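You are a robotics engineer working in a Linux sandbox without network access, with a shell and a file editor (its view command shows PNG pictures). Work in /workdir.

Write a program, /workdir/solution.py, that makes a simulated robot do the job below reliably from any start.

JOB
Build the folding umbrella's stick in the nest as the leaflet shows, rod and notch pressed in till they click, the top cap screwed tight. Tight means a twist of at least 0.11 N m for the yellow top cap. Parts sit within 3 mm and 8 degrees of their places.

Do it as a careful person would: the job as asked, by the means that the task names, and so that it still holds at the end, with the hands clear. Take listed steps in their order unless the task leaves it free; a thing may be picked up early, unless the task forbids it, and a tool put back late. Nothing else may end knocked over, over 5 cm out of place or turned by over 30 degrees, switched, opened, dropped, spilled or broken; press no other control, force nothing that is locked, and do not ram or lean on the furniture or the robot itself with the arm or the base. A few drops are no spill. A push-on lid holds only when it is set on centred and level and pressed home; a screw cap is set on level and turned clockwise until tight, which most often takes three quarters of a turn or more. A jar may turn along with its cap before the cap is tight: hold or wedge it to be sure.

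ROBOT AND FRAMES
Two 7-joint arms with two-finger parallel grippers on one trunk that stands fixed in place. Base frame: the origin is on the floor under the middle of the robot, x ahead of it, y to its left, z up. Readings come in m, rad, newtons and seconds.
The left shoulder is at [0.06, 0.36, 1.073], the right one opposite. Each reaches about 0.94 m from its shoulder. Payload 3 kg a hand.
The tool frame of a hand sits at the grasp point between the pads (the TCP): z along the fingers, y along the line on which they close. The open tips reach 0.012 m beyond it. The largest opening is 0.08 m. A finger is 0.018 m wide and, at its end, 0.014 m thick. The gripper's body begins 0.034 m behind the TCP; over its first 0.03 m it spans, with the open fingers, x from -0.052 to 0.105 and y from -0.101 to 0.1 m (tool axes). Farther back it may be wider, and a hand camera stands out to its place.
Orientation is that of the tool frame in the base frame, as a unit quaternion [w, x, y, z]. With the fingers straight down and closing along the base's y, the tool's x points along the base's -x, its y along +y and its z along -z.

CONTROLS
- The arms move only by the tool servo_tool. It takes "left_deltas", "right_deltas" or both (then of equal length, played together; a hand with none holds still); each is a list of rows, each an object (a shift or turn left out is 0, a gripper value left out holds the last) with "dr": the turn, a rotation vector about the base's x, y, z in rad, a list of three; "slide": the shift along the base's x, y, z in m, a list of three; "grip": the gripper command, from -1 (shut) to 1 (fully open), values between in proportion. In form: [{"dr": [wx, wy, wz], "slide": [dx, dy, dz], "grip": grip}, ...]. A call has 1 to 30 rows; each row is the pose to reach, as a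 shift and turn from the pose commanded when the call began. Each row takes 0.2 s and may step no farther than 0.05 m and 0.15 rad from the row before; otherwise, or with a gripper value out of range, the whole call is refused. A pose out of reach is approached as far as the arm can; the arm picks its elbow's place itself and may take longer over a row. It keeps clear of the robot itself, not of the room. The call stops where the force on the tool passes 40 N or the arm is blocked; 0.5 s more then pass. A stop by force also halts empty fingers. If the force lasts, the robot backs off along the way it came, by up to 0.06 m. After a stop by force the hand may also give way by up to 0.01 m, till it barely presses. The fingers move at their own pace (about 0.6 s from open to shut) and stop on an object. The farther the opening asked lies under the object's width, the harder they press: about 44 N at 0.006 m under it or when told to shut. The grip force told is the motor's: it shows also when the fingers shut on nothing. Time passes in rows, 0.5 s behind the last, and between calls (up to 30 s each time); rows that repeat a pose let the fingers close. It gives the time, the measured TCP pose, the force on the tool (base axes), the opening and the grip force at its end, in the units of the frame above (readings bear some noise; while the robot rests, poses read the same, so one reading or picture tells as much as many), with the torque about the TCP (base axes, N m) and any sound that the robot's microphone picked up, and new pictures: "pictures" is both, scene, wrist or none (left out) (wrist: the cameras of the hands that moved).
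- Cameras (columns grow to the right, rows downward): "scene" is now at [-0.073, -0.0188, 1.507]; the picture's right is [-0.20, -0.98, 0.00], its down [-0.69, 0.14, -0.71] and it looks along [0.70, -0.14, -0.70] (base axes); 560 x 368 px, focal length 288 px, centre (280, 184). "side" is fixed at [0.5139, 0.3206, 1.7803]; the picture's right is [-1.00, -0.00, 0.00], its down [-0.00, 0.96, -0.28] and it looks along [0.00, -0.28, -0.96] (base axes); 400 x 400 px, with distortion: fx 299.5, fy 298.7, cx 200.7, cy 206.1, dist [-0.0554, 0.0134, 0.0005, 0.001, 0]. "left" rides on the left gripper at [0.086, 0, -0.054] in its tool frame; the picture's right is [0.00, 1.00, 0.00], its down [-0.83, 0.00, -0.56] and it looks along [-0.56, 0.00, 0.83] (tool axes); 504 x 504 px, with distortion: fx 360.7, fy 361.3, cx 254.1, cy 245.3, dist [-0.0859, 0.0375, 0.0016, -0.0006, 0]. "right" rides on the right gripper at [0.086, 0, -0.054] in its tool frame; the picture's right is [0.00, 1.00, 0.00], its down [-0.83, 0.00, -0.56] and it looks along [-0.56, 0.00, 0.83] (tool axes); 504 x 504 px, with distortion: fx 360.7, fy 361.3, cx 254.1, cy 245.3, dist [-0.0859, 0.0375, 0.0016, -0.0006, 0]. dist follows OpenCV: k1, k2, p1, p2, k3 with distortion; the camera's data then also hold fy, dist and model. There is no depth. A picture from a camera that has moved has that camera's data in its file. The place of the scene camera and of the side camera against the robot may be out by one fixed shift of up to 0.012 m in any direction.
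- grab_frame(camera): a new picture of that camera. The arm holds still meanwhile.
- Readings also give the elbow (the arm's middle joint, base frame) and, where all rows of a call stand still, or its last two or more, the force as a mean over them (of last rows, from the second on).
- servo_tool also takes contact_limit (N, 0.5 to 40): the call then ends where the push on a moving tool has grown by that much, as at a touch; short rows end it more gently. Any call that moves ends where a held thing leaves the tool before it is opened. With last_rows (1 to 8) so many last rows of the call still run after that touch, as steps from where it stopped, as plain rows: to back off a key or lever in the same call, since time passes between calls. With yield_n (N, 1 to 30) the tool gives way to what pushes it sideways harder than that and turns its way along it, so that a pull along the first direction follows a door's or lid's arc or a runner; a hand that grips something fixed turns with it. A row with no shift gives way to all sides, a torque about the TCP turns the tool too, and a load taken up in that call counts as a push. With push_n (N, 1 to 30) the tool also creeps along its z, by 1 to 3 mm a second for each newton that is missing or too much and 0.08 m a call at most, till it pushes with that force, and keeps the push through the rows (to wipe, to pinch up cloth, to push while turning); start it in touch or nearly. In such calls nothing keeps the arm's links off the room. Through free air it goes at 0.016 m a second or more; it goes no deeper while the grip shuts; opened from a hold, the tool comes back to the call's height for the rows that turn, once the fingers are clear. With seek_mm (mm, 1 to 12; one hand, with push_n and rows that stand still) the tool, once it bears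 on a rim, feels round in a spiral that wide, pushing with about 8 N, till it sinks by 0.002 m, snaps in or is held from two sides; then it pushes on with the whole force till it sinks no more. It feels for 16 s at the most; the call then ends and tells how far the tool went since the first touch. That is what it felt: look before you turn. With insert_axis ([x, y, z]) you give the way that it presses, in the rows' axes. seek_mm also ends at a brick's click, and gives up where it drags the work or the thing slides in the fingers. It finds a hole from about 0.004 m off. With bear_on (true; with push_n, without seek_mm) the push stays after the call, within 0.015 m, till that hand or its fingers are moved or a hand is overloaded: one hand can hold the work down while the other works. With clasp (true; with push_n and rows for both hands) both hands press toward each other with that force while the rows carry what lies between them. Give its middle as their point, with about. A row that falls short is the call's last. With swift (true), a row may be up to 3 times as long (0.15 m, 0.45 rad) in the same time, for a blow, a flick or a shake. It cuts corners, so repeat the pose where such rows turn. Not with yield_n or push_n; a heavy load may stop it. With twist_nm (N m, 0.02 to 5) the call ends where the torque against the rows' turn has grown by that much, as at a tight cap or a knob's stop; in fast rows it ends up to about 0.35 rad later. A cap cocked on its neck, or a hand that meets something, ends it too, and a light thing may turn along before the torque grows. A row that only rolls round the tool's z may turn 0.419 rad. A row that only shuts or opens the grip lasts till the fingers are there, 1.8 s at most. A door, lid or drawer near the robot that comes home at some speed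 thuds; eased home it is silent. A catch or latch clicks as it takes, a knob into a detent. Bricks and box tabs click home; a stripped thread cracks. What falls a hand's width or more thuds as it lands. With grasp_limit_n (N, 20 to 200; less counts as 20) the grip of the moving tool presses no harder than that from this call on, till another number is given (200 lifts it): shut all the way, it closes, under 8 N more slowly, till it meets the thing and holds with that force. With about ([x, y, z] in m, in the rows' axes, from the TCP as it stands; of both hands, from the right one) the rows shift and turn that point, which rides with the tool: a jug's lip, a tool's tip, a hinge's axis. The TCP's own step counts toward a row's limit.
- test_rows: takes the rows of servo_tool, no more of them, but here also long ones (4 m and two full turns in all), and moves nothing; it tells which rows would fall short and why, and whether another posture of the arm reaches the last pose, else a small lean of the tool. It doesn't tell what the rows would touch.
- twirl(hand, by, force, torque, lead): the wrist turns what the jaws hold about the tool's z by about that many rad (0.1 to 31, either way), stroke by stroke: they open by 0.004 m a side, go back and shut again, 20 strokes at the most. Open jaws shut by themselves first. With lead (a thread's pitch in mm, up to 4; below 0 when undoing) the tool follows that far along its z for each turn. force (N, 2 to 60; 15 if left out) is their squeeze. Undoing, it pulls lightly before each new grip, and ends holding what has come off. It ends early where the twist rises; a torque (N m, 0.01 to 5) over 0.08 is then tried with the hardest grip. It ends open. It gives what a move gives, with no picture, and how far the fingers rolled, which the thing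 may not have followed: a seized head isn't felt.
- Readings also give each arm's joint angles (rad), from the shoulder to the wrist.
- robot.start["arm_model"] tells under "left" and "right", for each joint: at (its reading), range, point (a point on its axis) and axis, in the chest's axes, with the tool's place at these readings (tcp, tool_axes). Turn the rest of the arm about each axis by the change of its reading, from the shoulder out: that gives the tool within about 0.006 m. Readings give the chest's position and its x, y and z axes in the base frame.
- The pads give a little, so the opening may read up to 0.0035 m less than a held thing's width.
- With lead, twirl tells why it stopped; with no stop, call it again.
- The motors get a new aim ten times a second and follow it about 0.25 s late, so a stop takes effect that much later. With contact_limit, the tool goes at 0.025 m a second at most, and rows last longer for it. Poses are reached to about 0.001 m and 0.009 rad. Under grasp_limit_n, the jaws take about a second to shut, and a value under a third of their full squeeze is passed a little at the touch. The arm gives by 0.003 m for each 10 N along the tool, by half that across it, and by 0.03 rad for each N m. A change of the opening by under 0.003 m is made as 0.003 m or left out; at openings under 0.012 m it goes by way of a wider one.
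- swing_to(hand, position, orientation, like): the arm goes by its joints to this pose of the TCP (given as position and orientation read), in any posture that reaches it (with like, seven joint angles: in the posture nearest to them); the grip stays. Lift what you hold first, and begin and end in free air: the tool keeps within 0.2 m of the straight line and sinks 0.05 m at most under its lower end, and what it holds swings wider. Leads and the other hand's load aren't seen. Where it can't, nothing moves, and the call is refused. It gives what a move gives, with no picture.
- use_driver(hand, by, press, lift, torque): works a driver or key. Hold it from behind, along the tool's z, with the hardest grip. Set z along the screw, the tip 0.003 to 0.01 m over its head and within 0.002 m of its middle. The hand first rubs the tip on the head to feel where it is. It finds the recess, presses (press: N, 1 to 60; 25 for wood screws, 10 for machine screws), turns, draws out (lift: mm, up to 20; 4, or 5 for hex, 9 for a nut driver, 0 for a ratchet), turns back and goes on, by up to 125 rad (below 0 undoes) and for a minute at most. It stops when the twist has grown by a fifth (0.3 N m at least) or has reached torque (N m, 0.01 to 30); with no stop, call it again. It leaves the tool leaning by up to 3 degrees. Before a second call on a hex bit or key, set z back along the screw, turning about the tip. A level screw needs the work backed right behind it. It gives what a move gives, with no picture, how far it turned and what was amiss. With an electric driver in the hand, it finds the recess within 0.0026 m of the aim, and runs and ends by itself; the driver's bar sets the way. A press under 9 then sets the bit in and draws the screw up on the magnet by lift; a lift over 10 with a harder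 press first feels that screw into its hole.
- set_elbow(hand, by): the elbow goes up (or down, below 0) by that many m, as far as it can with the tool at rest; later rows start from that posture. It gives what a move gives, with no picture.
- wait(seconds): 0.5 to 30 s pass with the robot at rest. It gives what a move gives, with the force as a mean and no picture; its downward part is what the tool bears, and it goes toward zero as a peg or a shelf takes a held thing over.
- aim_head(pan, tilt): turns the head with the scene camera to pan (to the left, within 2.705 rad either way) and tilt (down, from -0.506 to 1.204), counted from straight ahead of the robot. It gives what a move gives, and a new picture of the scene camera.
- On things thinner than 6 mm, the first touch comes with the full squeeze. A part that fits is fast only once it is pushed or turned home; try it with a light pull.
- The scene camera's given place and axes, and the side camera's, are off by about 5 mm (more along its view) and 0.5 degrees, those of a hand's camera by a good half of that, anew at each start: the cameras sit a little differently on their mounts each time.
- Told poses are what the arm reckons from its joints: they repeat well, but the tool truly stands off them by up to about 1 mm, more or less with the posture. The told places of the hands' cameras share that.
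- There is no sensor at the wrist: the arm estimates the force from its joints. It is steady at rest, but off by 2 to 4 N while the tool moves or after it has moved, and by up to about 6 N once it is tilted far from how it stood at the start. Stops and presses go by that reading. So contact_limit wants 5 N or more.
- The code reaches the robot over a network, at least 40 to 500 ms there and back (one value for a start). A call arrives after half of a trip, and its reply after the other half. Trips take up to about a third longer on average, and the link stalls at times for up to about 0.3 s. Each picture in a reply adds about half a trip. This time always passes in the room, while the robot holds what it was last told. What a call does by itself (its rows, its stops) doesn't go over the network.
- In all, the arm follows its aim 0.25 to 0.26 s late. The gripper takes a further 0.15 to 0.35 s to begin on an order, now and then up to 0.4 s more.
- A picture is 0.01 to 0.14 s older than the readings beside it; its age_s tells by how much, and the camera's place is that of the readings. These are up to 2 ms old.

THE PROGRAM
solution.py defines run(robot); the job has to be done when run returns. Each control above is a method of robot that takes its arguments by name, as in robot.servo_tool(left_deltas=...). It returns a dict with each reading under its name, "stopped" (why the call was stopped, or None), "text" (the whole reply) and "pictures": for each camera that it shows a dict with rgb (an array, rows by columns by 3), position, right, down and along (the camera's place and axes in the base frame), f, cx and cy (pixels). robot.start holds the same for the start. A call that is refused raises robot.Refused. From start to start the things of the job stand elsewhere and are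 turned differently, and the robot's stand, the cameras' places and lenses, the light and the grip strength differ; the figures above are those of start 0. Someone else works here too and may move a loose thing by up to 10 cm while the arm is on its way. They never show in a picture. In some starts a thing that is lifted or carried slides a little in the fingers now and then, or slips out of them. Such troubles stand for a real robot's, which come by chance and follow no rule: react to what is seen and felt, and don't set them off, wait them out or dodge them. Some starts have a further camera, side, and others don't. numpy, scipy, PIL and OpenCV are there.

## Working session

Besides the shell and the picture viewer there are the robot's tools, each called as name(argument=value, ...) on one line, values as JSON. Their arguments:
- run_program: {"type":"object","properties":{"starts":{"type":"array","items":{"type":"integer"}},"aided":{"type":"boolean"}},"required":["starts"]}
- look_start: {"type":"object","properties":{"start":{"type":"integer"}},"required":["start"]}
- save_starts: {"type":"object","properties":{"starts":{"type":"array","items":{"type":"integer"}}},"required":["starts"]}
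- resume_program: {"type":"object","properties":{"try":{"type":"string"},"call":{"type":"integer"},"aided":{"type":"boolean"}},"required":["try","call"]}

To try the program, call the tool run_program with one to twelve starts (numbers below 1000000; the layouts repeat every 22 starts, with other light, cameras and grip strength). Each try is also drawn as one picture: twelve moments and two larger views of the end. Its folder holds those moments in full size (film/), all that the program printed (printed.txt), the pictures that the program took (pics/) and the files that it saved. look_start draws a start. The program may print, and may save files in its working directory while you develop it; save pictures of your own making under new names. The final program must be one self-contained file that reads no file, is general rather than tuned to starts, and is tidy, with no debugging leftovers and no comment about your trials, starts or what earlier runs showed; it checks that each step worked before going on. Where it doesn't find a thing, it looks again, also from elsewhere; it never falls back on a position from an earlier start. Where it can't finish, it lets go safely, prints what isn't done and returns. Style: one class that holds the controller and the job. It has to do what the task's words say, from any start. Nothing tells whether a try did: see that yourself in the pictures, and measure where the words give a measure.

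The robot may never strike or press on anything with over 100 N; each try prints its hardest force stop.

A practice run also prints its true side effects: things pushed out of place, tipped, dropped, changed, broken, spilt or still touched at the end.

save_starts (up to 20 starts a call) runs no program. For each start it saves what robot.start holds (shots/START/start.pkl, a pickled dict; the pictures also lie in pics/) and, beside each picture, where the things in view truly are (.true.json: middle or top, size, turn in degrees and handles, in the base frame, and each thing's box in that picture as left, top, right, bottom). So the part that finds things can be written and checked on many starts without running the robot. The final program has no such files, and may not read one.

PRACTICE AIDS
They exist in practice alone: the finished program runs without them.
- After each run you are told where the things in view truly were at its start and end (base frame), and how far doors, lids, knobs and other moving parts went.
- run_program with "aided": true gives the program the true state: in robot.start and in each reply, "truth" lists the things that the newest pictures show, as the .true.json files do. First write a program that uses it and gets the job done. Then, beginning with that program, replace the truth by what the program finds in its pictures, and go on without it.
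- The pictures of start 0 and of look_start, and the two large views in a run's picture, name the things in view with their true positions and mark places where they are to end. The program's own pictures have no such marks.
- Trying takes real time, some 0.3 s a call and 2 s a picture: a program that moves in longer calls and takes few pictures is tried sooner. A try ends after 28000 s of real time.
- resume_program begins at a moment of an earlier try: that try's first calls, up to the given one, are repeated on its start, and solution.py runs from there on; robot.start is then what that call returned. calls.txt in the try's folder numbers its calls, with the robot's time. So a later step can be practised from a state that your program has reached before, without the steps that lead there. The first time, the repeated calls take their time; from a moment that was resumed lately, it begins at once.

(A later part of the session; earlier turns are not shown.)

```bash
cd /workdir && cat src/30_move.py src/60_look.py
```

```text
    # ---------------------------------------------------------------- moves

    def world(self, hand=None, without=()):
        """Balls round what stands on the bench and, for a hand, round the other arm."""
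        known = [cover_of(thing) for name, thing in self.bodies.items() if name not in without]
        return np.vstack([self.clutter, *known] + ([self.arm_as_obstacle(OTHER[hand])] if hand else []))

    def load(self, hand):
        """Balls over what the hand holds, in tool axes."""
        return self.held[hand] and balls(cover_of(self.held[hand])[::3, :3], 3 * MM)

    def shift(self, hand, slide=np.zeros(3), twist=np.zeros(3), step=0.02, opening=None, **options):
        """Shifts and turns the tool along a straight line from where it was last sent."""
        count = max(np.linalg.norm(slide) / step, np.linalg.norm(twist) / 0.1)
        count = int(np.clip(np.ceil(count), 1, 29))
        shares = [(i + 1) / count for i in range(count)] + [1.0]
        rows = [{"slide": (share * slide).tolist(), "dr": (share * twist).tolist()} for share in shares]
        if opening is not None:
            rows[0]["grip"] = float(np.clip(2 * opening / WIDE_OPEN - 1, -1, 1))
        return self.call("servo_tool", **{hand + "_deltas": rows}, **options)

    def glide(self, hand, p, R=None, **options):
        """Goes straight to a pose."""
        now, axes = self.pose(hand)
        return self.shift(hand, p - now, np.zeros(3) if R is None else turn_between(axes, R), **options)

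    def set_fingers(self, hand, opening):
        return self.shift(hand, opening=opening)

    def stopovers(self, hand, q, count):
        """Postures that lead from this one up, back or inward, and count more that are picked at random."""
        arm, (_, _, tcp, tool) = self.arms[hand], self.chain(hand, q[None])
        ways = np.array([Z, unit((arm.point[0] - tcp[0]) * [1, 1, 0]), -tool[0, :, 2]])
        usual = [(0.04, 0, 0), (0.09, 0, 0), (0.15, 0.02, 0), (0.22, 0.05, 0), (0.3, 0.08, 0), (0, 0, 0.08),
                 (0.12, 0.05, 0.1), (0.02, 0.1, 0), (0.14, 0.16, 0)]
        shifts = np.vstack([usual, self.random.normal((0.06, 0.12, 0.06), 0.08, (count, 3))]) @ ways
        shifts[len(usual):] += self.random.normal(0, 0.03, (count, 3))
        out = self.solve(hand, tcp + shifts, np.repeat(tool, len(shifts), 0), q)[0]
        farther = out[len(usual):] + self.random.random((count, 1)) * (arm.rest - out[len(usual):])
        farther += self.random.normal(0, 0.15, farther.shape)
        return np.vstack([out, np.clip(farther, arm.low + 0.1, arm.high - 0.1)])

    def route(self, hand, goal):
        """A short chain of postures that leads to the goal with room to spare, if one is found."""
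        surroundings = self.opening(hand), self.world(hand), self.load(hand)
        ends = np.array([self.joints(hand), goal])
        end_points, end_room = self.chain(hand, ends)[2], self.clearance(hand, ends, *surroundings)

        def spare(q):
            away = cdist(self.chain(hand, q)[2], end_points)
            wanted = np.minimum((end_room - 0.002 + 0.3 * away).min(1), 0.025)
            return self.clearance(hand, q, *surroundings) - wanted

        def clear(a, b):
            q = a + np.outer(spaced(0, 1, 0.035 / max(np.abs((b - a) * JOINT_LEVER).max(), 0.035)), b - a)
            return all(spare(some).min() >= -slack for some in (q[len(q) // 8::4], q))

        def joined(tree, stop):
            chain = min(tree, key=lambda chain: np.linalg.norm((chain[-1] - stop) * JOINT_LEVER))
            if clear(chain[-1], stop):
                tree.append(chain + [stop])
                return tree[-1]

        def shortened(chain):
            far = next((k for k in range(len(chain) - 1, 1, -1) if clear(chain[0], chain[k])), 1)
            return [(chain[0], chain[far])] + (shortened(chain[far:]) if far < len(chain) - 1 else [])

        arm, trees = self.arms[hand], ([[ends[0]]], [[ends[1]]])
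        for count, slack in ((0, 0.0), (12, 0.0), (25, 0.0), (25, 0.005), (25, 0.01)):
            stops = np.vstack([goal, arm.rest, *arm.trail, *[self.stopovers(hand, q, count) for q in ends]])
            stops = stops[spare(stops) >= -slack]
            for stop in stops[np.argsort(cdist(stops * JOINT_LEVER, ends * JOINT_LEVER).sum(1))]:
                out, back = (joined(tree, stop) for tree in trees)
                if out and back:
                    return shortened(out + back[-2::-1])
        return None

    def travel(self, hand, goal):
        legs = self.route(hand, goal)
        if not legs:
            raise Trouble(f"the {hand} arm has no clear way")
        self.follow(hand, legs)

    def follow(self, hand, legs):
        """Takes the arm from posture to posture, in swings short enough to stay on the checked way."""
        self.arms[hand].trail = [a for a, _ in legs]
        for a, b in legs:
            reach = np.abs((b - a) * JOINT_LEVER).max()
            if reach < 0.005:
                continue
            for share in spaced(0, 1, 0.7 / reach)[1:]:
                q = a + share * (b - a)
                _, _, tcp, tool = self.chain(hand, q[None])
                x, y, z, w = Rotation.from_matrix(tool[0]).as_quat().tolist()
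                try:
                    reply = self.call("swing_to", hand=hand, position=tcp[0].tolist(), orientation=[w, x, y, z],
                                      like=q.tolist())
                except self.robot.Refused:
                    reply = self.glide(hand, tcp[0], tool[0], step=0.04)
                if reply["stopped"]:
                    raise Trouble(f"the {hand} arm was stopped: {reply['stopped']}")

    def park(self, hand):
        rest = self.arms[hand].rest
        if np.linalg.norm(self.pose(hand)[0] - self.chain(hand, rest[None])[2][0]) > 0.02:
            legs = self.route(hand, rest)
            if not legs:
                self.travel(OTHER[hand], self.arms[OTHER[hand]].rest)
            self.follow(hand, legs) if legs else self.travel(hand, rest)

    def aim_camera(self, hand, eyes, target, price=0.0, margin=0.02, also=()):
        """Points the hand's camera at the target from one of the places. Tells whether it could.

        Each place has its price. The arm keeps the margin from all things and from further balls.
        """
        arm, world = self.arms[hand], np.vstack([self.world(hand), *also])
        index, roll = grid(np.arange(len(eyes)), np.arange(12) * np.pi / 6)
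        R = axes_from((target - eyes)[index], -Z + 0.01 * X) @ turn(np.outer(roll, Z)) @ arm.eye_axes.T
        p, price = eyes[index] - R @ arm.eye, np.broadcast_to(price, len(eyes))[index]
        order = np.array([k for k in np.argsort(price) if R[k, 2, 2] < 0.1])
        options = []
        for batch in np.array_split(order, len(order) // 60 + 1):
            if options and price[batch[0]] > min(cost for cost, _ in options) - 0.6:
                break
            batch = batch[self.hand_clearance(p[batch], R[batch], WIDE_OPEN, world) > margin]
            if len(batch):
                q, cost = self.solve(hand, p[batch], R[batch])
                cost += price[batch] + 0.25 * np.linalg.norm((q - self.joints(hand)) * JOINT_LEVER, axis=1)
                good = np.isfinite(cost) & (self.clearance(hand, q, WIDE_OPEN, world) > margin)
                options += zip(cost[good], q[good])
        for _, q in sorted(options, key=lambda option: option[0])[:4]:
            legs = self.route(hand, q)
            if legs:
                self.follow(hand, legs)
                return True
        return False

    # ---------------------------------------------------------------- looking round

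    def overview(self, stray=0.0):
        """Views of the work area from above, with the cameras up to stray from their usual places."""
        views = []
        for hand, places in OVERVIEW.items():
            self.park(OTHER[hand])
            self.set_fingers(hand, WIDE_OPEN)
            for x, y in places:
                eye = np.array([x, y, 1.14]) + self.random.uniform(-stray, stray, 3) * [1, 1, 0]
                target = np.array([0.7, 0.85 * eye[1], 0.72])
                if self.aim_camera(hand, eye + np.outer([0, 0.04], Z - X), target, np.array([0.0, 2.0])):
                    views += self.photograph(hand)
        return views

    def overview_again(self):
        """Views from the places of the first ones."""
        views = []
        for first in self.first_views:
            self.park(OTHER[first.hand])
            self.set_fingers(first.hand, WIDE_OPEN)
            self.travel(first.hand, first.posture)
            views += self.photograph(first.hand)
        return views

    def learn_bench(self):
        """Finds the nest, the board, the leaflet, the parts and whatever else stands on the bench."""
        for hand in OTHER:
            self.glide(hand, self.pose(hand)[0] * [1, 1, 0] + (SAFE_HEIGHT + 0.1) * Z, step=0.04)
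        for stray in (0.0, 0.05, 0.08):
            self.bench = SAFE_HEIGHT
            views = self.overview(stray)
            for hand in OTHER:
                own = [view for view in views if view.hand == hand]
                self.calibrate(hand, own)
                self.learn_wood(hand, own)
            self.bench = 0.7
            nest = self.find_nest(views)
            self.bench = nest.p[2] - NEST_TOP
            board = self.find_board(views)
            if nest.support > 0.45 and board and board.support > 0.45:
                break
        else:
            self.bench = SAFE_HEIGHT
            raise Trouble("the nest and the board of parts were not found")
        self.bench = board.p[2] - BOARD_TOP
        nest.p[2] = self.bench + NEST_TOP
        self.bodies = {"nest": nest, "board": board, "leaflet": self.find_leaflet(views)}
        self.place_parts(views, list(PARTS))
        self.map_clutter(views)
        self.first_views = views

    def on_board(self, name):
        board = self.bodies["board"]
        return body(name, board.p + board.R @ ON_BOARD[name])

    def place_parts(self, views, names):
        """Notes roughly where these parts are."""
        for name in names:
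            for thing in [self.on_board(name)] if name in ON_BOARD else self.candidates(views, name)[:1]:
                self.bodies[name] = thing

    def candidates(self, views, name, hints=()):
        """Rough poses of what may be the part, the likeliest first. Hints are poses that it may well have."""
        taken = [on_axis(thing, 0.5) for key, thing in self.bodies.items() if key != name and key in PARTS]

        def free(thing):
            return all(np.linalg.norm(on_axis(thing, 0.5) - middle) > 0.02 for middle in taken)

        below = SHAPES[name].height * (1.0 if name in LONG else 0.5) * Z
        guesses = [(score, body(name, place - below)) for score, place in self.blobs(views, name)]
        guesses = [(score, guess) for score, guess in guesses if free(guess)]
        guesses = [(score, guess) for score, guess in guesses[:3] if score > guesses[0][0] - 0.15]
        for slope in (0.0, 0.12, 0.3, 0.55, 0.8, 1.05) if name in LONG else ():
            guesses += [(score, self.settled(guess, 10 * MM)) for score, guess in self.streaks(views, name, slope)[:2]]
        found = [(score, self.recognise(guess, views, 5)) for score, guess in guesses]
        found = [(thing.support + score * (0.4 if name in LONG else 1.0), self.settled(thing, 8 * MM))
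                 for score, thing in found if thing and thing.support > 0.3 * (name in LONG)]
        for hint in hints:
            thing = self.recognise(hint, views, 5)
            found.append((0.25 + thing.support if thing else 0.0, hint))
        best = []
        for _, thing in sorted(found, key=lambda entry: -entry[0]):
            if free(thing) or any(thing is hint for hint in hints):
                best.append(thing)
                taken.append(on_axis(thing, 0.5))
        return best

    def settled(self, thing, reach):
        """The body put down on the bench, the board or the nest, where it seems that near to resting there."""
        form, axis = thing.shape, thing.R[:, 2]
        if thing.name in LONG and abs(axis[2]) < 0.07:
            axis = unit(unit(axis * [1, 1, 0]) * form.height + (PARTS[thing.name].width / 2 - form.radius) * Z)
            vars(thing).update(vars(body(thing.name, on_axis(thing, 0.5) - form.height / 2 * axis, axis)))
        cover, ground = cover_of(thing)[:, :3], self.bench
        for plate, half in (self.bodies["board"], (0.07, 0.12)), (self.bodies["nest"], (0.04, 0.05)):
            ground = np.where(np.all(np.abs((cover - plate.p) @ plate.R)[:, :2] < half, 1), plate.p[2], ground)
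        gap = np.min(cover[:, 2] - ground)
        thing.p = thing.p - gap * (-8 * MM < gap < reach) * Z
        return thing

    def map_clutter(self, views):
        """Notes where the bench is bare, and where other things may stand behind the nest."""
        step = 0.008
        ground, wood = self.colour_map(views, "wood", self.bench, step, 0.1)
        inside = cv2.distanceTransform(np.pad(wood > 0.45, 1).astype(np.uint8), cv2.DIST_L2, 5)[1:-1, 1:-1]
        self.bare_wood = ground[inside * step > 0.04]
        ground = ground[(ground[..., 0] > self.bodies["nest"].p[0] + 0.08) & (wood < 0.3)]
        columns = ground[:, None] + np.outer(np.arange(0.002, 0.13, step), Z)
        solid = np.cumprod(self.colour_share(views, "wood", columns, 0.1) < 0.15, 1).sum(1)
        tops = columns[np.arange(len(columns)), solid - 1][solid > 0]
        for name in self.bodies.keys() & PARTS.keys():
            tops = tops[np.linalg.norm((tops - on_axis(self.bodies[name], 0.5))[:, :2], axis=1) > PARTS[name].span]
        self.clutter = np.vstack([self.clutter[:1], balls(tops, step / 2)])

    def sight_price(self, eyes, target, world):
        """From 0 to 1: how nearly the line from each eye to the target is blocked."""
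        way = unit(eyes - target)
        offsets = world[:, :3] - target
        along = np.clip(way @ offsets.T, 0.03, np.linalg.norm(eyes - target, axis=1)[:, None])
        squared = np.sum(offsets ** 2, 1) - 2 * along * (way @ offsets.T) + along ** 2
        return np.clip(1 - (np.sqrt(np.maximum(squared, 0)) - world[:, 3]).min(1) / 0.012, 0, 1)

    def close_up(self, thing, earlier):
        """A view of a part from near by: first toward an end, then from other sides than before."""
        name, centre = thing.name, on_axis(thing, 0.5)
        azimuth, elevation, distance = grid(np.arange(12) * np.pi / 6, np.radians([40, 52, 64]), [0.18, 0.25])
        ways = bearing(azimuth, elevation)
        eyes = centre + ways * distance[:, None]
        price = 10 * distance + np.abs(elevation - 0.8) + 3 * self.sight_price(eyes, centre, self.world(without=[name]))
        price += 0 if earlier else 2 * np.maximum(0, 0.65 - np.abs(ways @ thing.R[:, 2]))
        for view in earlier:
            price += 4 * np.maximum(0, 1 - angle_between(ways, view.p - centre) / 1.2)
        for hand in sorted(OTHER, key=lambda hand: -SIDE[hand] * centre[1]):
            self.park(OTHER[hand])
            if self.aim_camera(hand, eyes, centre, price):
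                return self.photograph(hand)[0]
        raise Trouble(f"no camera gets near the {name}")

    def inspect(self, guess):
        """The exact pose of a part that is thought to lie so, or None where it isn't there."""
        name, views = guess.name, []
        while len(views) < 4:
            views.append(self.close_up(guess, views))
            if name not in LONG and not len(self.grazing_planes(views[-1], name, on_axis(guess, 0.5))):
                return None
            thing = len(views) > 1 and self.recognise(guess, views)
            if thing and thing.support > max(0.33, self.covered_support(thing, views)):
                plain = thing.R[2, 2] > 0.98 and thing.lead > 0.1
                if plain or len(views) == 4 or (len(views) == 3 and thing.lead > 0.06):
                    return self.settled(thing, 3 * MM)
        return None

    def covered_support(self, thing, views):
        """For a tube on the stick, how well the thinner part that it would cover explains the views."""
        onto = PARTS[thing.name].onto
        if thing.name in LONG and onto in LONG and onto in self.done and self.threaded(thing):
            return self.fit(self.bodies[onto], views, freedom(1.5 * MM * np.eye(3), [0.02 * X, 0.02 * Y]), 1.0).support
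        return 0.0

    def search(self, name):
        """Places where a part may be: first where it was last seen, then from new looks at the bench."""
        if name in self.bodies:
            yield self.bodies[name]
        self.bodies.pop(name, None)
        views = self.overview_again()
        board = self.find_board(views)
        if board and board.support > 0.45:
            self.bodies["board"] = body("board", board.p * [1, 1, 0] + (self.bench + BOARD_TOP) * Z, R=board.R)
        self.place_parts(views, [other for other in PARTS if other != name and other not in self.done])
        hints = [self.seated(name)] + [self.on_board(name) for _ in ON_BOARD.keys() & {name}]
        hints += [body(name, self.mouth(name) - 8 * MM * Z)] if name == "runner" else []
        yield from self.candidates(views, name, hints)
        if name not in LONG:
            self.bodies.pop(name, None)
            yield from self.candidates(self.overview(0.08), name)

    def locate(self, name):
        """Measures where a part lies."""
        for guess in self.search(name):
            self.bodies[name] = guess
            thing = self.inspect(guess)
            if thing:
                self.bodies[name] = thing
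                return
        self.bodies.pop(name, None)
        raise Trouble(f"the {name} was not found")
```

```bash
cd /workdir && cat src/70_grasp.py src/90_run.py tools/dev.py tools/ed.py
```

```text
    # ---------------------------------------------------------------- choosing a grasp

    @staticmethod
    def grips(name, lean):
        """Poses of the part in the hand with its axis leaning so from the tool's, cheapest first."""
        axis = np.array([np.sin(lean), 0, -np.cos(lean)])
        outward = np.cross(Y, axis) * -np.sign(np.round(axis[0], 3))
        grips = [Record(held=body(name, PAD_MIDDLE + out * outward - height * axis, R=axes_from(axis, Y)),
                        price=0.15 * rank + 80 * out, picks=None, stances={})
                 for rank, height in enumerate(PARTS[name].grips)
                 for out in ((0, 2.5 * MM, 4.5 * MM, 6 * MM) if outward.any() else (0,))]
        return sorted((grip for grip in grips if cover_of(grip.held)[:, 2].min() > -0.03), key=lambda grip: grip.price)

    def hand_poses(self, held, feet, axes, way_out, world):
        """Tool poses that put the held part at those poses, and the price of their narrowness.

        Poses are left out where the hand would touch something there or on its way out.
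        """
        R = axes @ held.R.T
        p, way_out = feet - R @ held.p, np.broadcast_to(way_out, (len(R), 3))
        opening = PARTS[held.name].width + SPARE_OPENING
        keep, price, length = R[:, 2, 2] < 0.3, np.zeros(len(R)), np.linalg.norm(way_out[0])
        for share in (0.0, *spaced(0.007, length, 0.02) / length):
            if keep.any():
                room = self.hand_clearance((p + share * way_out)[keep], R[keep], opening, world)
                price[keep] = np.maximum(price[keep], (1 - room / 0.008) * 1.5 * (share > 0))
                keep[keep] = room > 0
        return Record(p=p[keep], R=R[keep], price=price[keep], way_out=way_out[keep], opening=opening)

    def stances(self, hand, poses, world):
        """The arm's ways to take the tool poses, the cheapest first: its postures there and before."""
        if not len(poses.p):
            return
        there, strain = self.solve(hand, poses.p, poses.R)
        before, early_strain = self.solve(hand, poses.p + poses.way_out, poses.R, there)
        cost = np.maximum(strain, early_strain) + poses.price
        cost += 0.1 * np.linalg.norm((before - self.arms[hand].rest) * JOINT_LEVER, axis=1)
        for k in np.argsort(cost)[:np.isfinite(cost).sum()]:
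            if self.clearance(hand, np.array([there[k], before[k]]), poses.opening, world).min() > 0:
                yield Record(cost=cost[k], hand=hand, p=poses.p[k], R=poses.R[k], way_out=poses.way_out[k],
                             opening=poses.opening, there=there[k], before=before[k])

    def stance(self, hand, poses, world):
        return next(self.stances(hand, poses, world), Record(cost=np.inf))

    def plan(self, name, goals, steepest, step=15):
        """The cheapest way for one hand to take the part and bring it to one of the goals.

        A goal has a price, rows of poses (feet, axes) and the rise from which the hand comes down.
        The part's axis may lean from the tool's by up to steepest degrees, which are tried step by step.
        """
        thing, world = self.bodies[name], self.world(without=[name])
        either = [thing, flipped(thing)] if name in REVERSIBLE else [thing]
        rolls = turn(np.outer(np.radians(np.arange(0, 360, step)), Z))
        axes = np.vstack([axes_from(one.R[:, 2], np.cross(Z, one.R[:, 2]) + 1e-6 * Y) @ rolls for one in either])
        feet = np.repeat([one.p for one in either], len(rolls), 0)
        leans = sorted(np.radians(np.arange(-steepest, steepest + 1, step)), key=abs)
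        grips, best = {lean: self.grips(name, lean) for lean in leans}, Record(cost=np.inf)
        for goal, lean in itertools.product(goals, leans):
            price, choice = goal.price + goal.lean_price * (0.3 * bool(lean) + abs(lean)), Record(cost=np.inf)
            for grip in grips[lean]:
                if grip.price >= min(choice.cost, best.cost - price - 0.5):
                    break
                grip.picks = grip.picks or self.hand_poses(grip.held, feet, axes, APPROACH * Z, world)
                if len(grip.picks.p):
                    puts = self.hand_poses(grip.held, goal.feet, goal.axes, goal.rise * Z, world)
                    cost = grip.price + grip.picks.price.min() + puts.price.min(initial=np.inf)
                    choice = Record(cost=cost, grip=grip, puts=puts) if cost < choice.cost else choice
            for hand in OTHER if price + choice.cost < best.cost - 0.5 else ():
                grip = choice.grip
                pick = grip.stances[hand] = grip.stances.get(hand) or self.stance(hand, grip.picks, world)
                if price + grip.price + pick.cost < best.cost:
                    put = self.stance(hand, choice.puts, world)
                    cost = price + grip.price + pick.cost + put.cost
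                    best = Record(cost=cost, hand=hand, held=grip.held, pick=pick, put=put) if cost < best.cost else best
        return best

    def mouth(self, name):
        """The middle of the top of the part that this one goes onto."""
        return on_axis(self.bodies[PARTS[name].onto], 1)

    def seated(self, name):
        """The part in its place on the stick."""
        return body(name, self.mouth(name) * [1, 1, 0] + (self.bodies["nest"].p[2] + PARTS[name].seat) * Z)

    def threaded(self, thing):
        """Whether the part stands in or round the one that it goes onto."""
        off = thing.p - self.mouth(thing.name)
        return np.hypot(*off[:2]) < 5 * MM and off[2] < 0 and thing.R[2, 2] > 0.98

    def stick_goal(self, name):
        foot = self.mouth(name) * [1, 1, 0] + (self.bodies["nest"].p[2] + PARTS[name].let_go) * Z
        return Record(price=0.0, lean_price=1.0, feet=foot, axes=turn(np.outer(np.arange(24) * np.pi / 12, Z)),
                      rise=self.mouth(name)[2] + APPROACH - foot[2])

    def bench_goals(self, name):
        """Poses on bare wood within reach of both hands, upright or, at a price, on the side."""
        world = self.world(without=[name])
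        room = (cdist(self.bare_wood, world[:, :3]) - world[:, 3]).min(1)
        reach = cdist(self.bare_wood[:, :2], [arm.point[0][:2] for arm in self.arms.values()]).max(1)
        cost = 30 * np.maximum(0.06 - room, 0) + 15 * np.maximum(reach - 0.74, 0)
        spots = []
        for k in np.argsort(cost):
            if room[k] > 0.03 and len(spots) < 3 and all(np.linalg.norm(self.bare_wood[k] - spot) > 0.05
                                                         for _, spot in spots):
                spots.append((cost[k], self.bare_wood[k]))
        goals = []
        squat = (0, 0), (15, 1), (30, 4), (75, 6), (90, 6), (105, 7), (120, 9)
        for tilt, price in ((90, 2), (80, 4), (100, 4), (0, 4)) if name in LONG else squat:
            axes = np.vstack([turn(np.outer(np.arange(12) * np.pi / 6, Z)) @ turn(np.radians(side) * Y)
                              for side in {tilt, -tilt}])
            height = MM - (axes[:, 2] @ SHAPES[name].cover[:, :3].T).min(1)
            feet = np.outer(height, Z) - SHAPES[name].height / 2 * axes[:, :, 2] * [1, 1, 0]
            goals += [Record(price=price + extra, lean_price=0.3, feet=feet + spot, axes=axes, rise=APPROACH)
                      for extra, spot in spots]
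        return sorted(goals, key=lambda goal: goal.price)

    def choose_plan(self, name, moves_so_far):
        """A plan that takes the part to the stick or, where that is hard, to a better place first."""
        for step in (15, 5):
            direct = self.plan(name, [self.stick_goal(name)], 105, step)
            direct.to_stick = True
            if direct.cost < 4 + 3 * moves_so_far:
                return direct
            detour = self.plan(name, self.bench_goals(name), 180, step)
            detour.to_stick = False
            if min(direct.cost, detour.cost) < np.inf:
                return direct if direct.cost < detour.cost + 2 else detour
        raise Trouble(f"no hand can get at the {name}")

    def turning_stances(self, hand, world):
        """Ways for a hand to stand over the cap with room for a stroke, the cheapest first."""
        step = np.pi / 12
        R = axes_from(-Z, bearing(np.arange(24) * step))
        p = np.tile(self.bodies["cap"].p + CAP_GRIP * Z, (len(R), 1))
        swept, cost, stances = [self.solve(hand, p, R)[0]], 0.0, []
        before = self.solve(hand, p + APPROACH * Z, R, swept[0])[0]
        for stroke in np.arange(8) * step:
            q, strain = self.solve(hand, p, R @ turn(stroke * Z), swept[-1])
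            room = self.clearance(hand, q, TWIRL_OPENING, world)
            wrist_room = np.where(SIDE[hand] > 0, q[:, 6] - self.arms[hand].low[6], self.arms[hand].high[6] - q[:, 6])
            free = (room > 0) & (wrist_room > 0.5)
            cost = np.maximum(cost, np.where(free, strain + 3 * np.maximum(0, 1 - room / 0.01), np.inf))
            swept.append(q)
            stances += [Record(cost=cost[k] + 1.5 / stroke, hand=hand, p=p[k], R=R[k], way_out=APPROACH * Z,
                               opening=TWIRL_OPENING, stroke=stroke, before=before[k],
                               swept=[q[k] for q in swept[1:]])
                        for k in np.flatnonzero(np.isfinite(cost)) if stroke > step]
        return sorted(stances, key=lambda stance: stance.cost)

    def holding_stances(self, hand, world):
        """Ways for a hand to hold the notch's skirt from the side, camera down, the cheapest first."""
        axes, stances = turn(np.outer(np.arange(48) * np.pi / 24, Z)), []
        for short, pitch in itertools.product((0.0, 4 * MM), (0.0, 0.1, -0.1)):
            up = turn(pitch * Y) @ -X
            held = body("notch", PAD_MIDDLE + short * Z + SKIRT_GRIP * up, R=axes_from(up, Y))
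            poses = self.hand_poses(held, self.bodies["notch"].p, axes, -0.04 * axes @ held.R[2], world)
            poses.price += 250 * short + 8 * abs(pitch)
            stances += itertools.islice(self.stances(hand, poses, world), 8)
        return sorted(stances, key=lambda stance: stance.cost)

    def screw_plan(self):
        """Stances in which one hand turns the cap while the other holds the notch."""
        world, best = self.world(without=("notch", "rosette", "cap")), Record(cost=np.inf)
        for hand in OTHER:
            turners = self.turning_stances(hand, world)
            holders = self.holding_stances(OTHER[hand], world) if turners else []
            for turner in turners:
                useful = [holder for holder in holders if turner.cost + holder.cost < best.cost]
                if useful:
                    taken = np.vstack([self.arm_as_obstacle(hand, q, TWIRL_OPENING) for q in turner.swept])
                    room = self.clearance(OTHER[hand], np.array([one.there for one in useful]), TWIRL_OPENING, taken)
                    if room.max() > 0:
                        holder = useful[np.argmax(room > 0)]
                        best = Record(cost=turner.cost + holder.cost, turner=turner, holder=holder)
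        if np.isinf(best.cost):
            raise Trouble("the hands can't get at the notch and the cap together")
        return best


def run(robot):
    StickBuilder(robot).build()


import pickle, time, traceback
_LOG = open('log.txt', 'w')
np.set_printoptions(suppress=True, linewidth=220, precision=2)
_NAMES = {'handle': 'yellow handle', 'runner': 'blue runner', 'notch': 'grey notch', 'cap': 'yellow top cap', 'rod': 'thin inner rod', 'silver tube': 'silver tube', 'black tube': 'black tube', 'rosette': 'white rosette', 'nest': 'handle nest', 'board': 'stick parts board', 'leaflet': 'stick leaflet'}
def log(*a):
    print(*[np.round(x, 2) if isinstance(x, (np.ndarray, float)) else x for x in a], file=_LOG, flush=True)

class Dev(StickBuilder):
    ncall = 0; depth = 0; nshot = 0; T = {}; stack = []; t0 = time.time()
    def say(self, *a): log(f"{self.ncall:3d} {self.state['time_s']:5.0f} " + '  ' * len(self.stack), *a)
    def call(self, control, **k):
        self.ncall += 1
        r = super().call(control, **k)
        for t in r.get('truth') or []: self.T[t['name']] = t
        heard = [l for l in r['text'].split('\n') if 'heard' in l]
        if r['stopped'] or heard or control == 'twirl' or k.get('contact_limit'):
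            h = k.get('hand') or ('left' if 'left_deltas' in k else 'right')
            self.say('.', control, h, r['stopped'], heard, self.pose(h)[0] * 1000, 'F', self.force(h), 'open', self.opening(h) * 1000)
            if control == 'twirl': self.say('   ', [l for l in r['text'].split('\n') if 'roll' in l or 'strok' in l or 'twist' in l], 'q7', self.joints(h)[6], 'T', r[h + '_ft_torque'][2], r[OTHER[h] + '_ft_torque'][2], [(n[:3], self.T[_NAMES[n]]['centre'][2], self.T[_NAMES[n]].get('yaw')) for n in ('cap', 'notch') if _NAMES[n] in self.T])
        return r
    def truth(self, thing):
        t = self.T.get(_NAMES.get(thing.name))
        return '' if not t or thing.name not in PARTS else f"err {(on_axis(thing, .5) - t['centre']) * 1000} true tilt {t['tilt']}"
    def tell(self, t): return f"{t.name} {t.p * 1000} tilt {np.degrees(angle_between(t.R[:, 2], Z)):.1f} s {getattr(t, 'support', 0):.2f} lead {getattr(t, 'lead', 0):.2f} {self.truth(t)}"
    def fit(self, thing, views, ways, slack=0.0, others=(), zoom=0.0):
        r = super().fit(thing, views, ways, slack, others, zoom)
        if self.stack and self.stack[-1] not in ('learn_bench', 'inspect', 'locate', 'candidates', 'recognise'):
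            self.say('fit', self.tell(r), 'moved', (r.p - thing.p) * 1000, 'off', np.ravel(r.offsets))
            self.dump(r, views, others)
        return r
    def dump(self, r, views, others):
        ims = []
        for v, off in zip(views, r.offsets):
            v = Record(**vars(v)); v.offset = off
            c = on_axis(r, .5); u = self.project(v, c); mm = max(30, r.shape.height * 620)
            s = 150 / (mm / 1000 / max((c - v.p) @ v.R[:, 2], .02) * v.focal[0])
            M = np.array([[s, 0, 150 - s * u[0]], [0, s, 150 - s * u[1]]])
            im = cv2.warpAffine((255 * (v.rgb / 255) ** .8).astype(np.uint8), M, (300, 300), flags=cv2.INTER_CUBIC)
            for x in self.outline(v, r, others)[1] @ M[:, :2].T + M[:, 2]: cv2.circle(im, (int(x[0] * 16), int(x[1] * 16)), 10, (255, 0, 0), -1, cv2.LINE_AA, 4)
            cv2.putText(im, f"{self.ncall} {self.stack[-1][:7]} {r.name} {v.hand[0]} {r.support:.2f}", (3, 14), 0, .45, (0, 255, 0), 1)
            ims.append(im)
        self.nshot += 1
        cv2.imwrite(f"fit_{self.ncall:03d}_{self.nshot:03d}.jpg", np.hstack(ims)[:, :, ::-1])
    def photograph(self, *hands):
        views = super().photograph(*hands)
        strip = lambda v: v and Record(**{a: b for a, b in vars(v).items() if a != 'shape'})
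        pics = {h: {**self.state['pictures'][h], 'rgb': cv2.imencode('.jpg', np.asarray(self.state['pictures'][h]['rgb']), [1, 97])[1]} for h in hands if h in self.state['pictures']}
        pickle.dump(dict(pics=pics, state={k: v for k, v in self.state.items() if k not in ('pictures', 'arm_model')}, bodies={k: strip(v) for k, v in self.bodies.items()}, held={k: strip(v) for k, v in self.held.items()}, T=self.T, arms=self.arms, bench=self.bench),
                    open(f"shot_{self.ncall:03d}_{self.stack[-1]}.pkl", 'wb'))
        return views
    def save(self, tag):
        d = {k: v for k, v in vars(self).items() if k != 'robot'}
        d['first_views'] = [Record(**{**vars(v), 'slopes': None, 'masks': {}, 'rgb': v.rgb.astype(np.float16)}) for v in self.first_views] if tag == 'handle' else []
        d['state'] = {k: v for k, v in self.state.items() if k != 'pictures'}
        d['bodies'] = {k: Record(**{a: b for a, b in vars(v).items() if a != 'shape'}) for k, v in self.bodies.items()}
        d['held'] = {k: v and Record(**{a: b for a, b in vars(v).items() if a != 'shape'}) for k, v in self.held.items()}
        pickle.dump(d, open(f'state_{self.ncall:03d}_{tag}.pkl', 'wb'))

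def _wrap(name):
    f = getattr(StickBuilder, name)
    def g(self, *a, **k):
        words = [x for x in a if isinstance(x, str)]
        if name in ('add', 'screw_cap'): self.say('=====', name, *words, f'real {time.time() - self.t0:.0f}s'); self.save((words or ['screw'])[0].split()[0])
        elif name not in ('measure', 'choose_plan', 'lower', 'press', 'watch', 'inspect', 'candidates', 'recognise', 'locate'): self.say(name, *words)
        self.stack.append(name); t0 = time.time()
        try: r = f(self, *a, **k)
        except Trouble as e:
            if not getattr(e, 'told', 0): self.say('TROUBLE', e); e.told = 1
            raise
        finally: self.stack.pop()
        if name == 'inspect': self.say('inspect', r and self.tell(r))
        if name == 'candidates' and r and (self.stack[-1:] == ['learn_bench'] or a[1] == next(n for n in PARTS if n not in self.done)): self.say('candidates', *[self.tell(t) for t in r])
        if name == 'choose_plan': self.say('plan', r.hand, 'stick' if r.to_stick else 'STAGE', f"cost {r.cost:.2f} ({r.pick.cost:.2f},{r.put.cost:.2f}) lean {np.degrees(np.arctan2(r.held.R[0, 2], -r.held.R[2, 2])):.0f} foot", r.held.p * 1000, 'to', r.put.p * 1000, f"tilt {np.degrees(angle_between((r.put.R @ r.held.R)[:, 2], Z)):.0f} {time.time() - t0:.0f}s")
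        if name in ('lower', 'press', 'watch', ): self.say(name, r, *([self.in_hand(a[0]).p * 1000, 'F', self.force(a[0]), self.truth(self.in_hand(a[0]))] if name != 'watch' else [self.pose(a[0])[0] * 1000]))
        return r
    setattr(Dev, name, g)
for _n in 'learn_bench candidates recognise inspect locate choose_plan pick put_down insert watch measure line_up lower press confirm add empty_hands set_aside turn_tight screw_cap reach_for let_go overview overview_again'.split():
    if hasattr(StickBuilder, _n): _wrap(_n)

DROP = []
def _insert(self, plan, f=Dev.insert):
    name = self.held[plan.hand].name
    if name in DROP:
        DROP.remove(name); p = self.pose(plan.hand)[0]
        rng = np.random.default_rng(int(time.time())); self.shift(plan.hand, (self.mouth(name) - p) * [1, 1, 0] * rng.uniform(.2, .6) + rng.uniform(.02, .06) * Z, np.append(rng.normal(0, .08, 2), 0)); self.set_fingers(plan.hand, .02 + PARTS[name].width); self.set_fingers(plan.hand, 0); self.say('DROPPED', name); self.check_hold(plan.hand)
    return f(self, plan)
Dev.insert = _insert
def run(robot):
    b = Dev(robot)
    for t in robot.start.get('truth') or []: b.T[t['name']] = t
    import cProfile, pstats; pr = cProfile.Profile(); pr.enable()
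    try: b.build()
    except Trouble as e: print('FAILED', e); log('FAILED', e)
    except Exception: log(traceback.format_exc()); print(traceback.format_exc()[-600:])
    pr.disable(); pstats.Stats(pr, stream=open('prof.txt', 'w')).sort_stats('cumtime').print_stats(60)
    b.save('end'); log('end', b.done, f'real {time.time() - b.t0:.0f}s')
def sub(f,*pairs):
    f='/workdir/'+f; s=open(f).read()
    for a,b in zip(pairs[::2],pairs[1::2]):
        assert a in s,(f,a)
        s=s.replace(a,b)
    open(f,'w').write(s)
def cut(f,start,end,new):
    f='/workdir/'+f; s=open(f).read(); a=s.index(start); b=s.index(end,a) if end else len(s)
    open(f,'w').write(s[:a]+new+s[b:])
```

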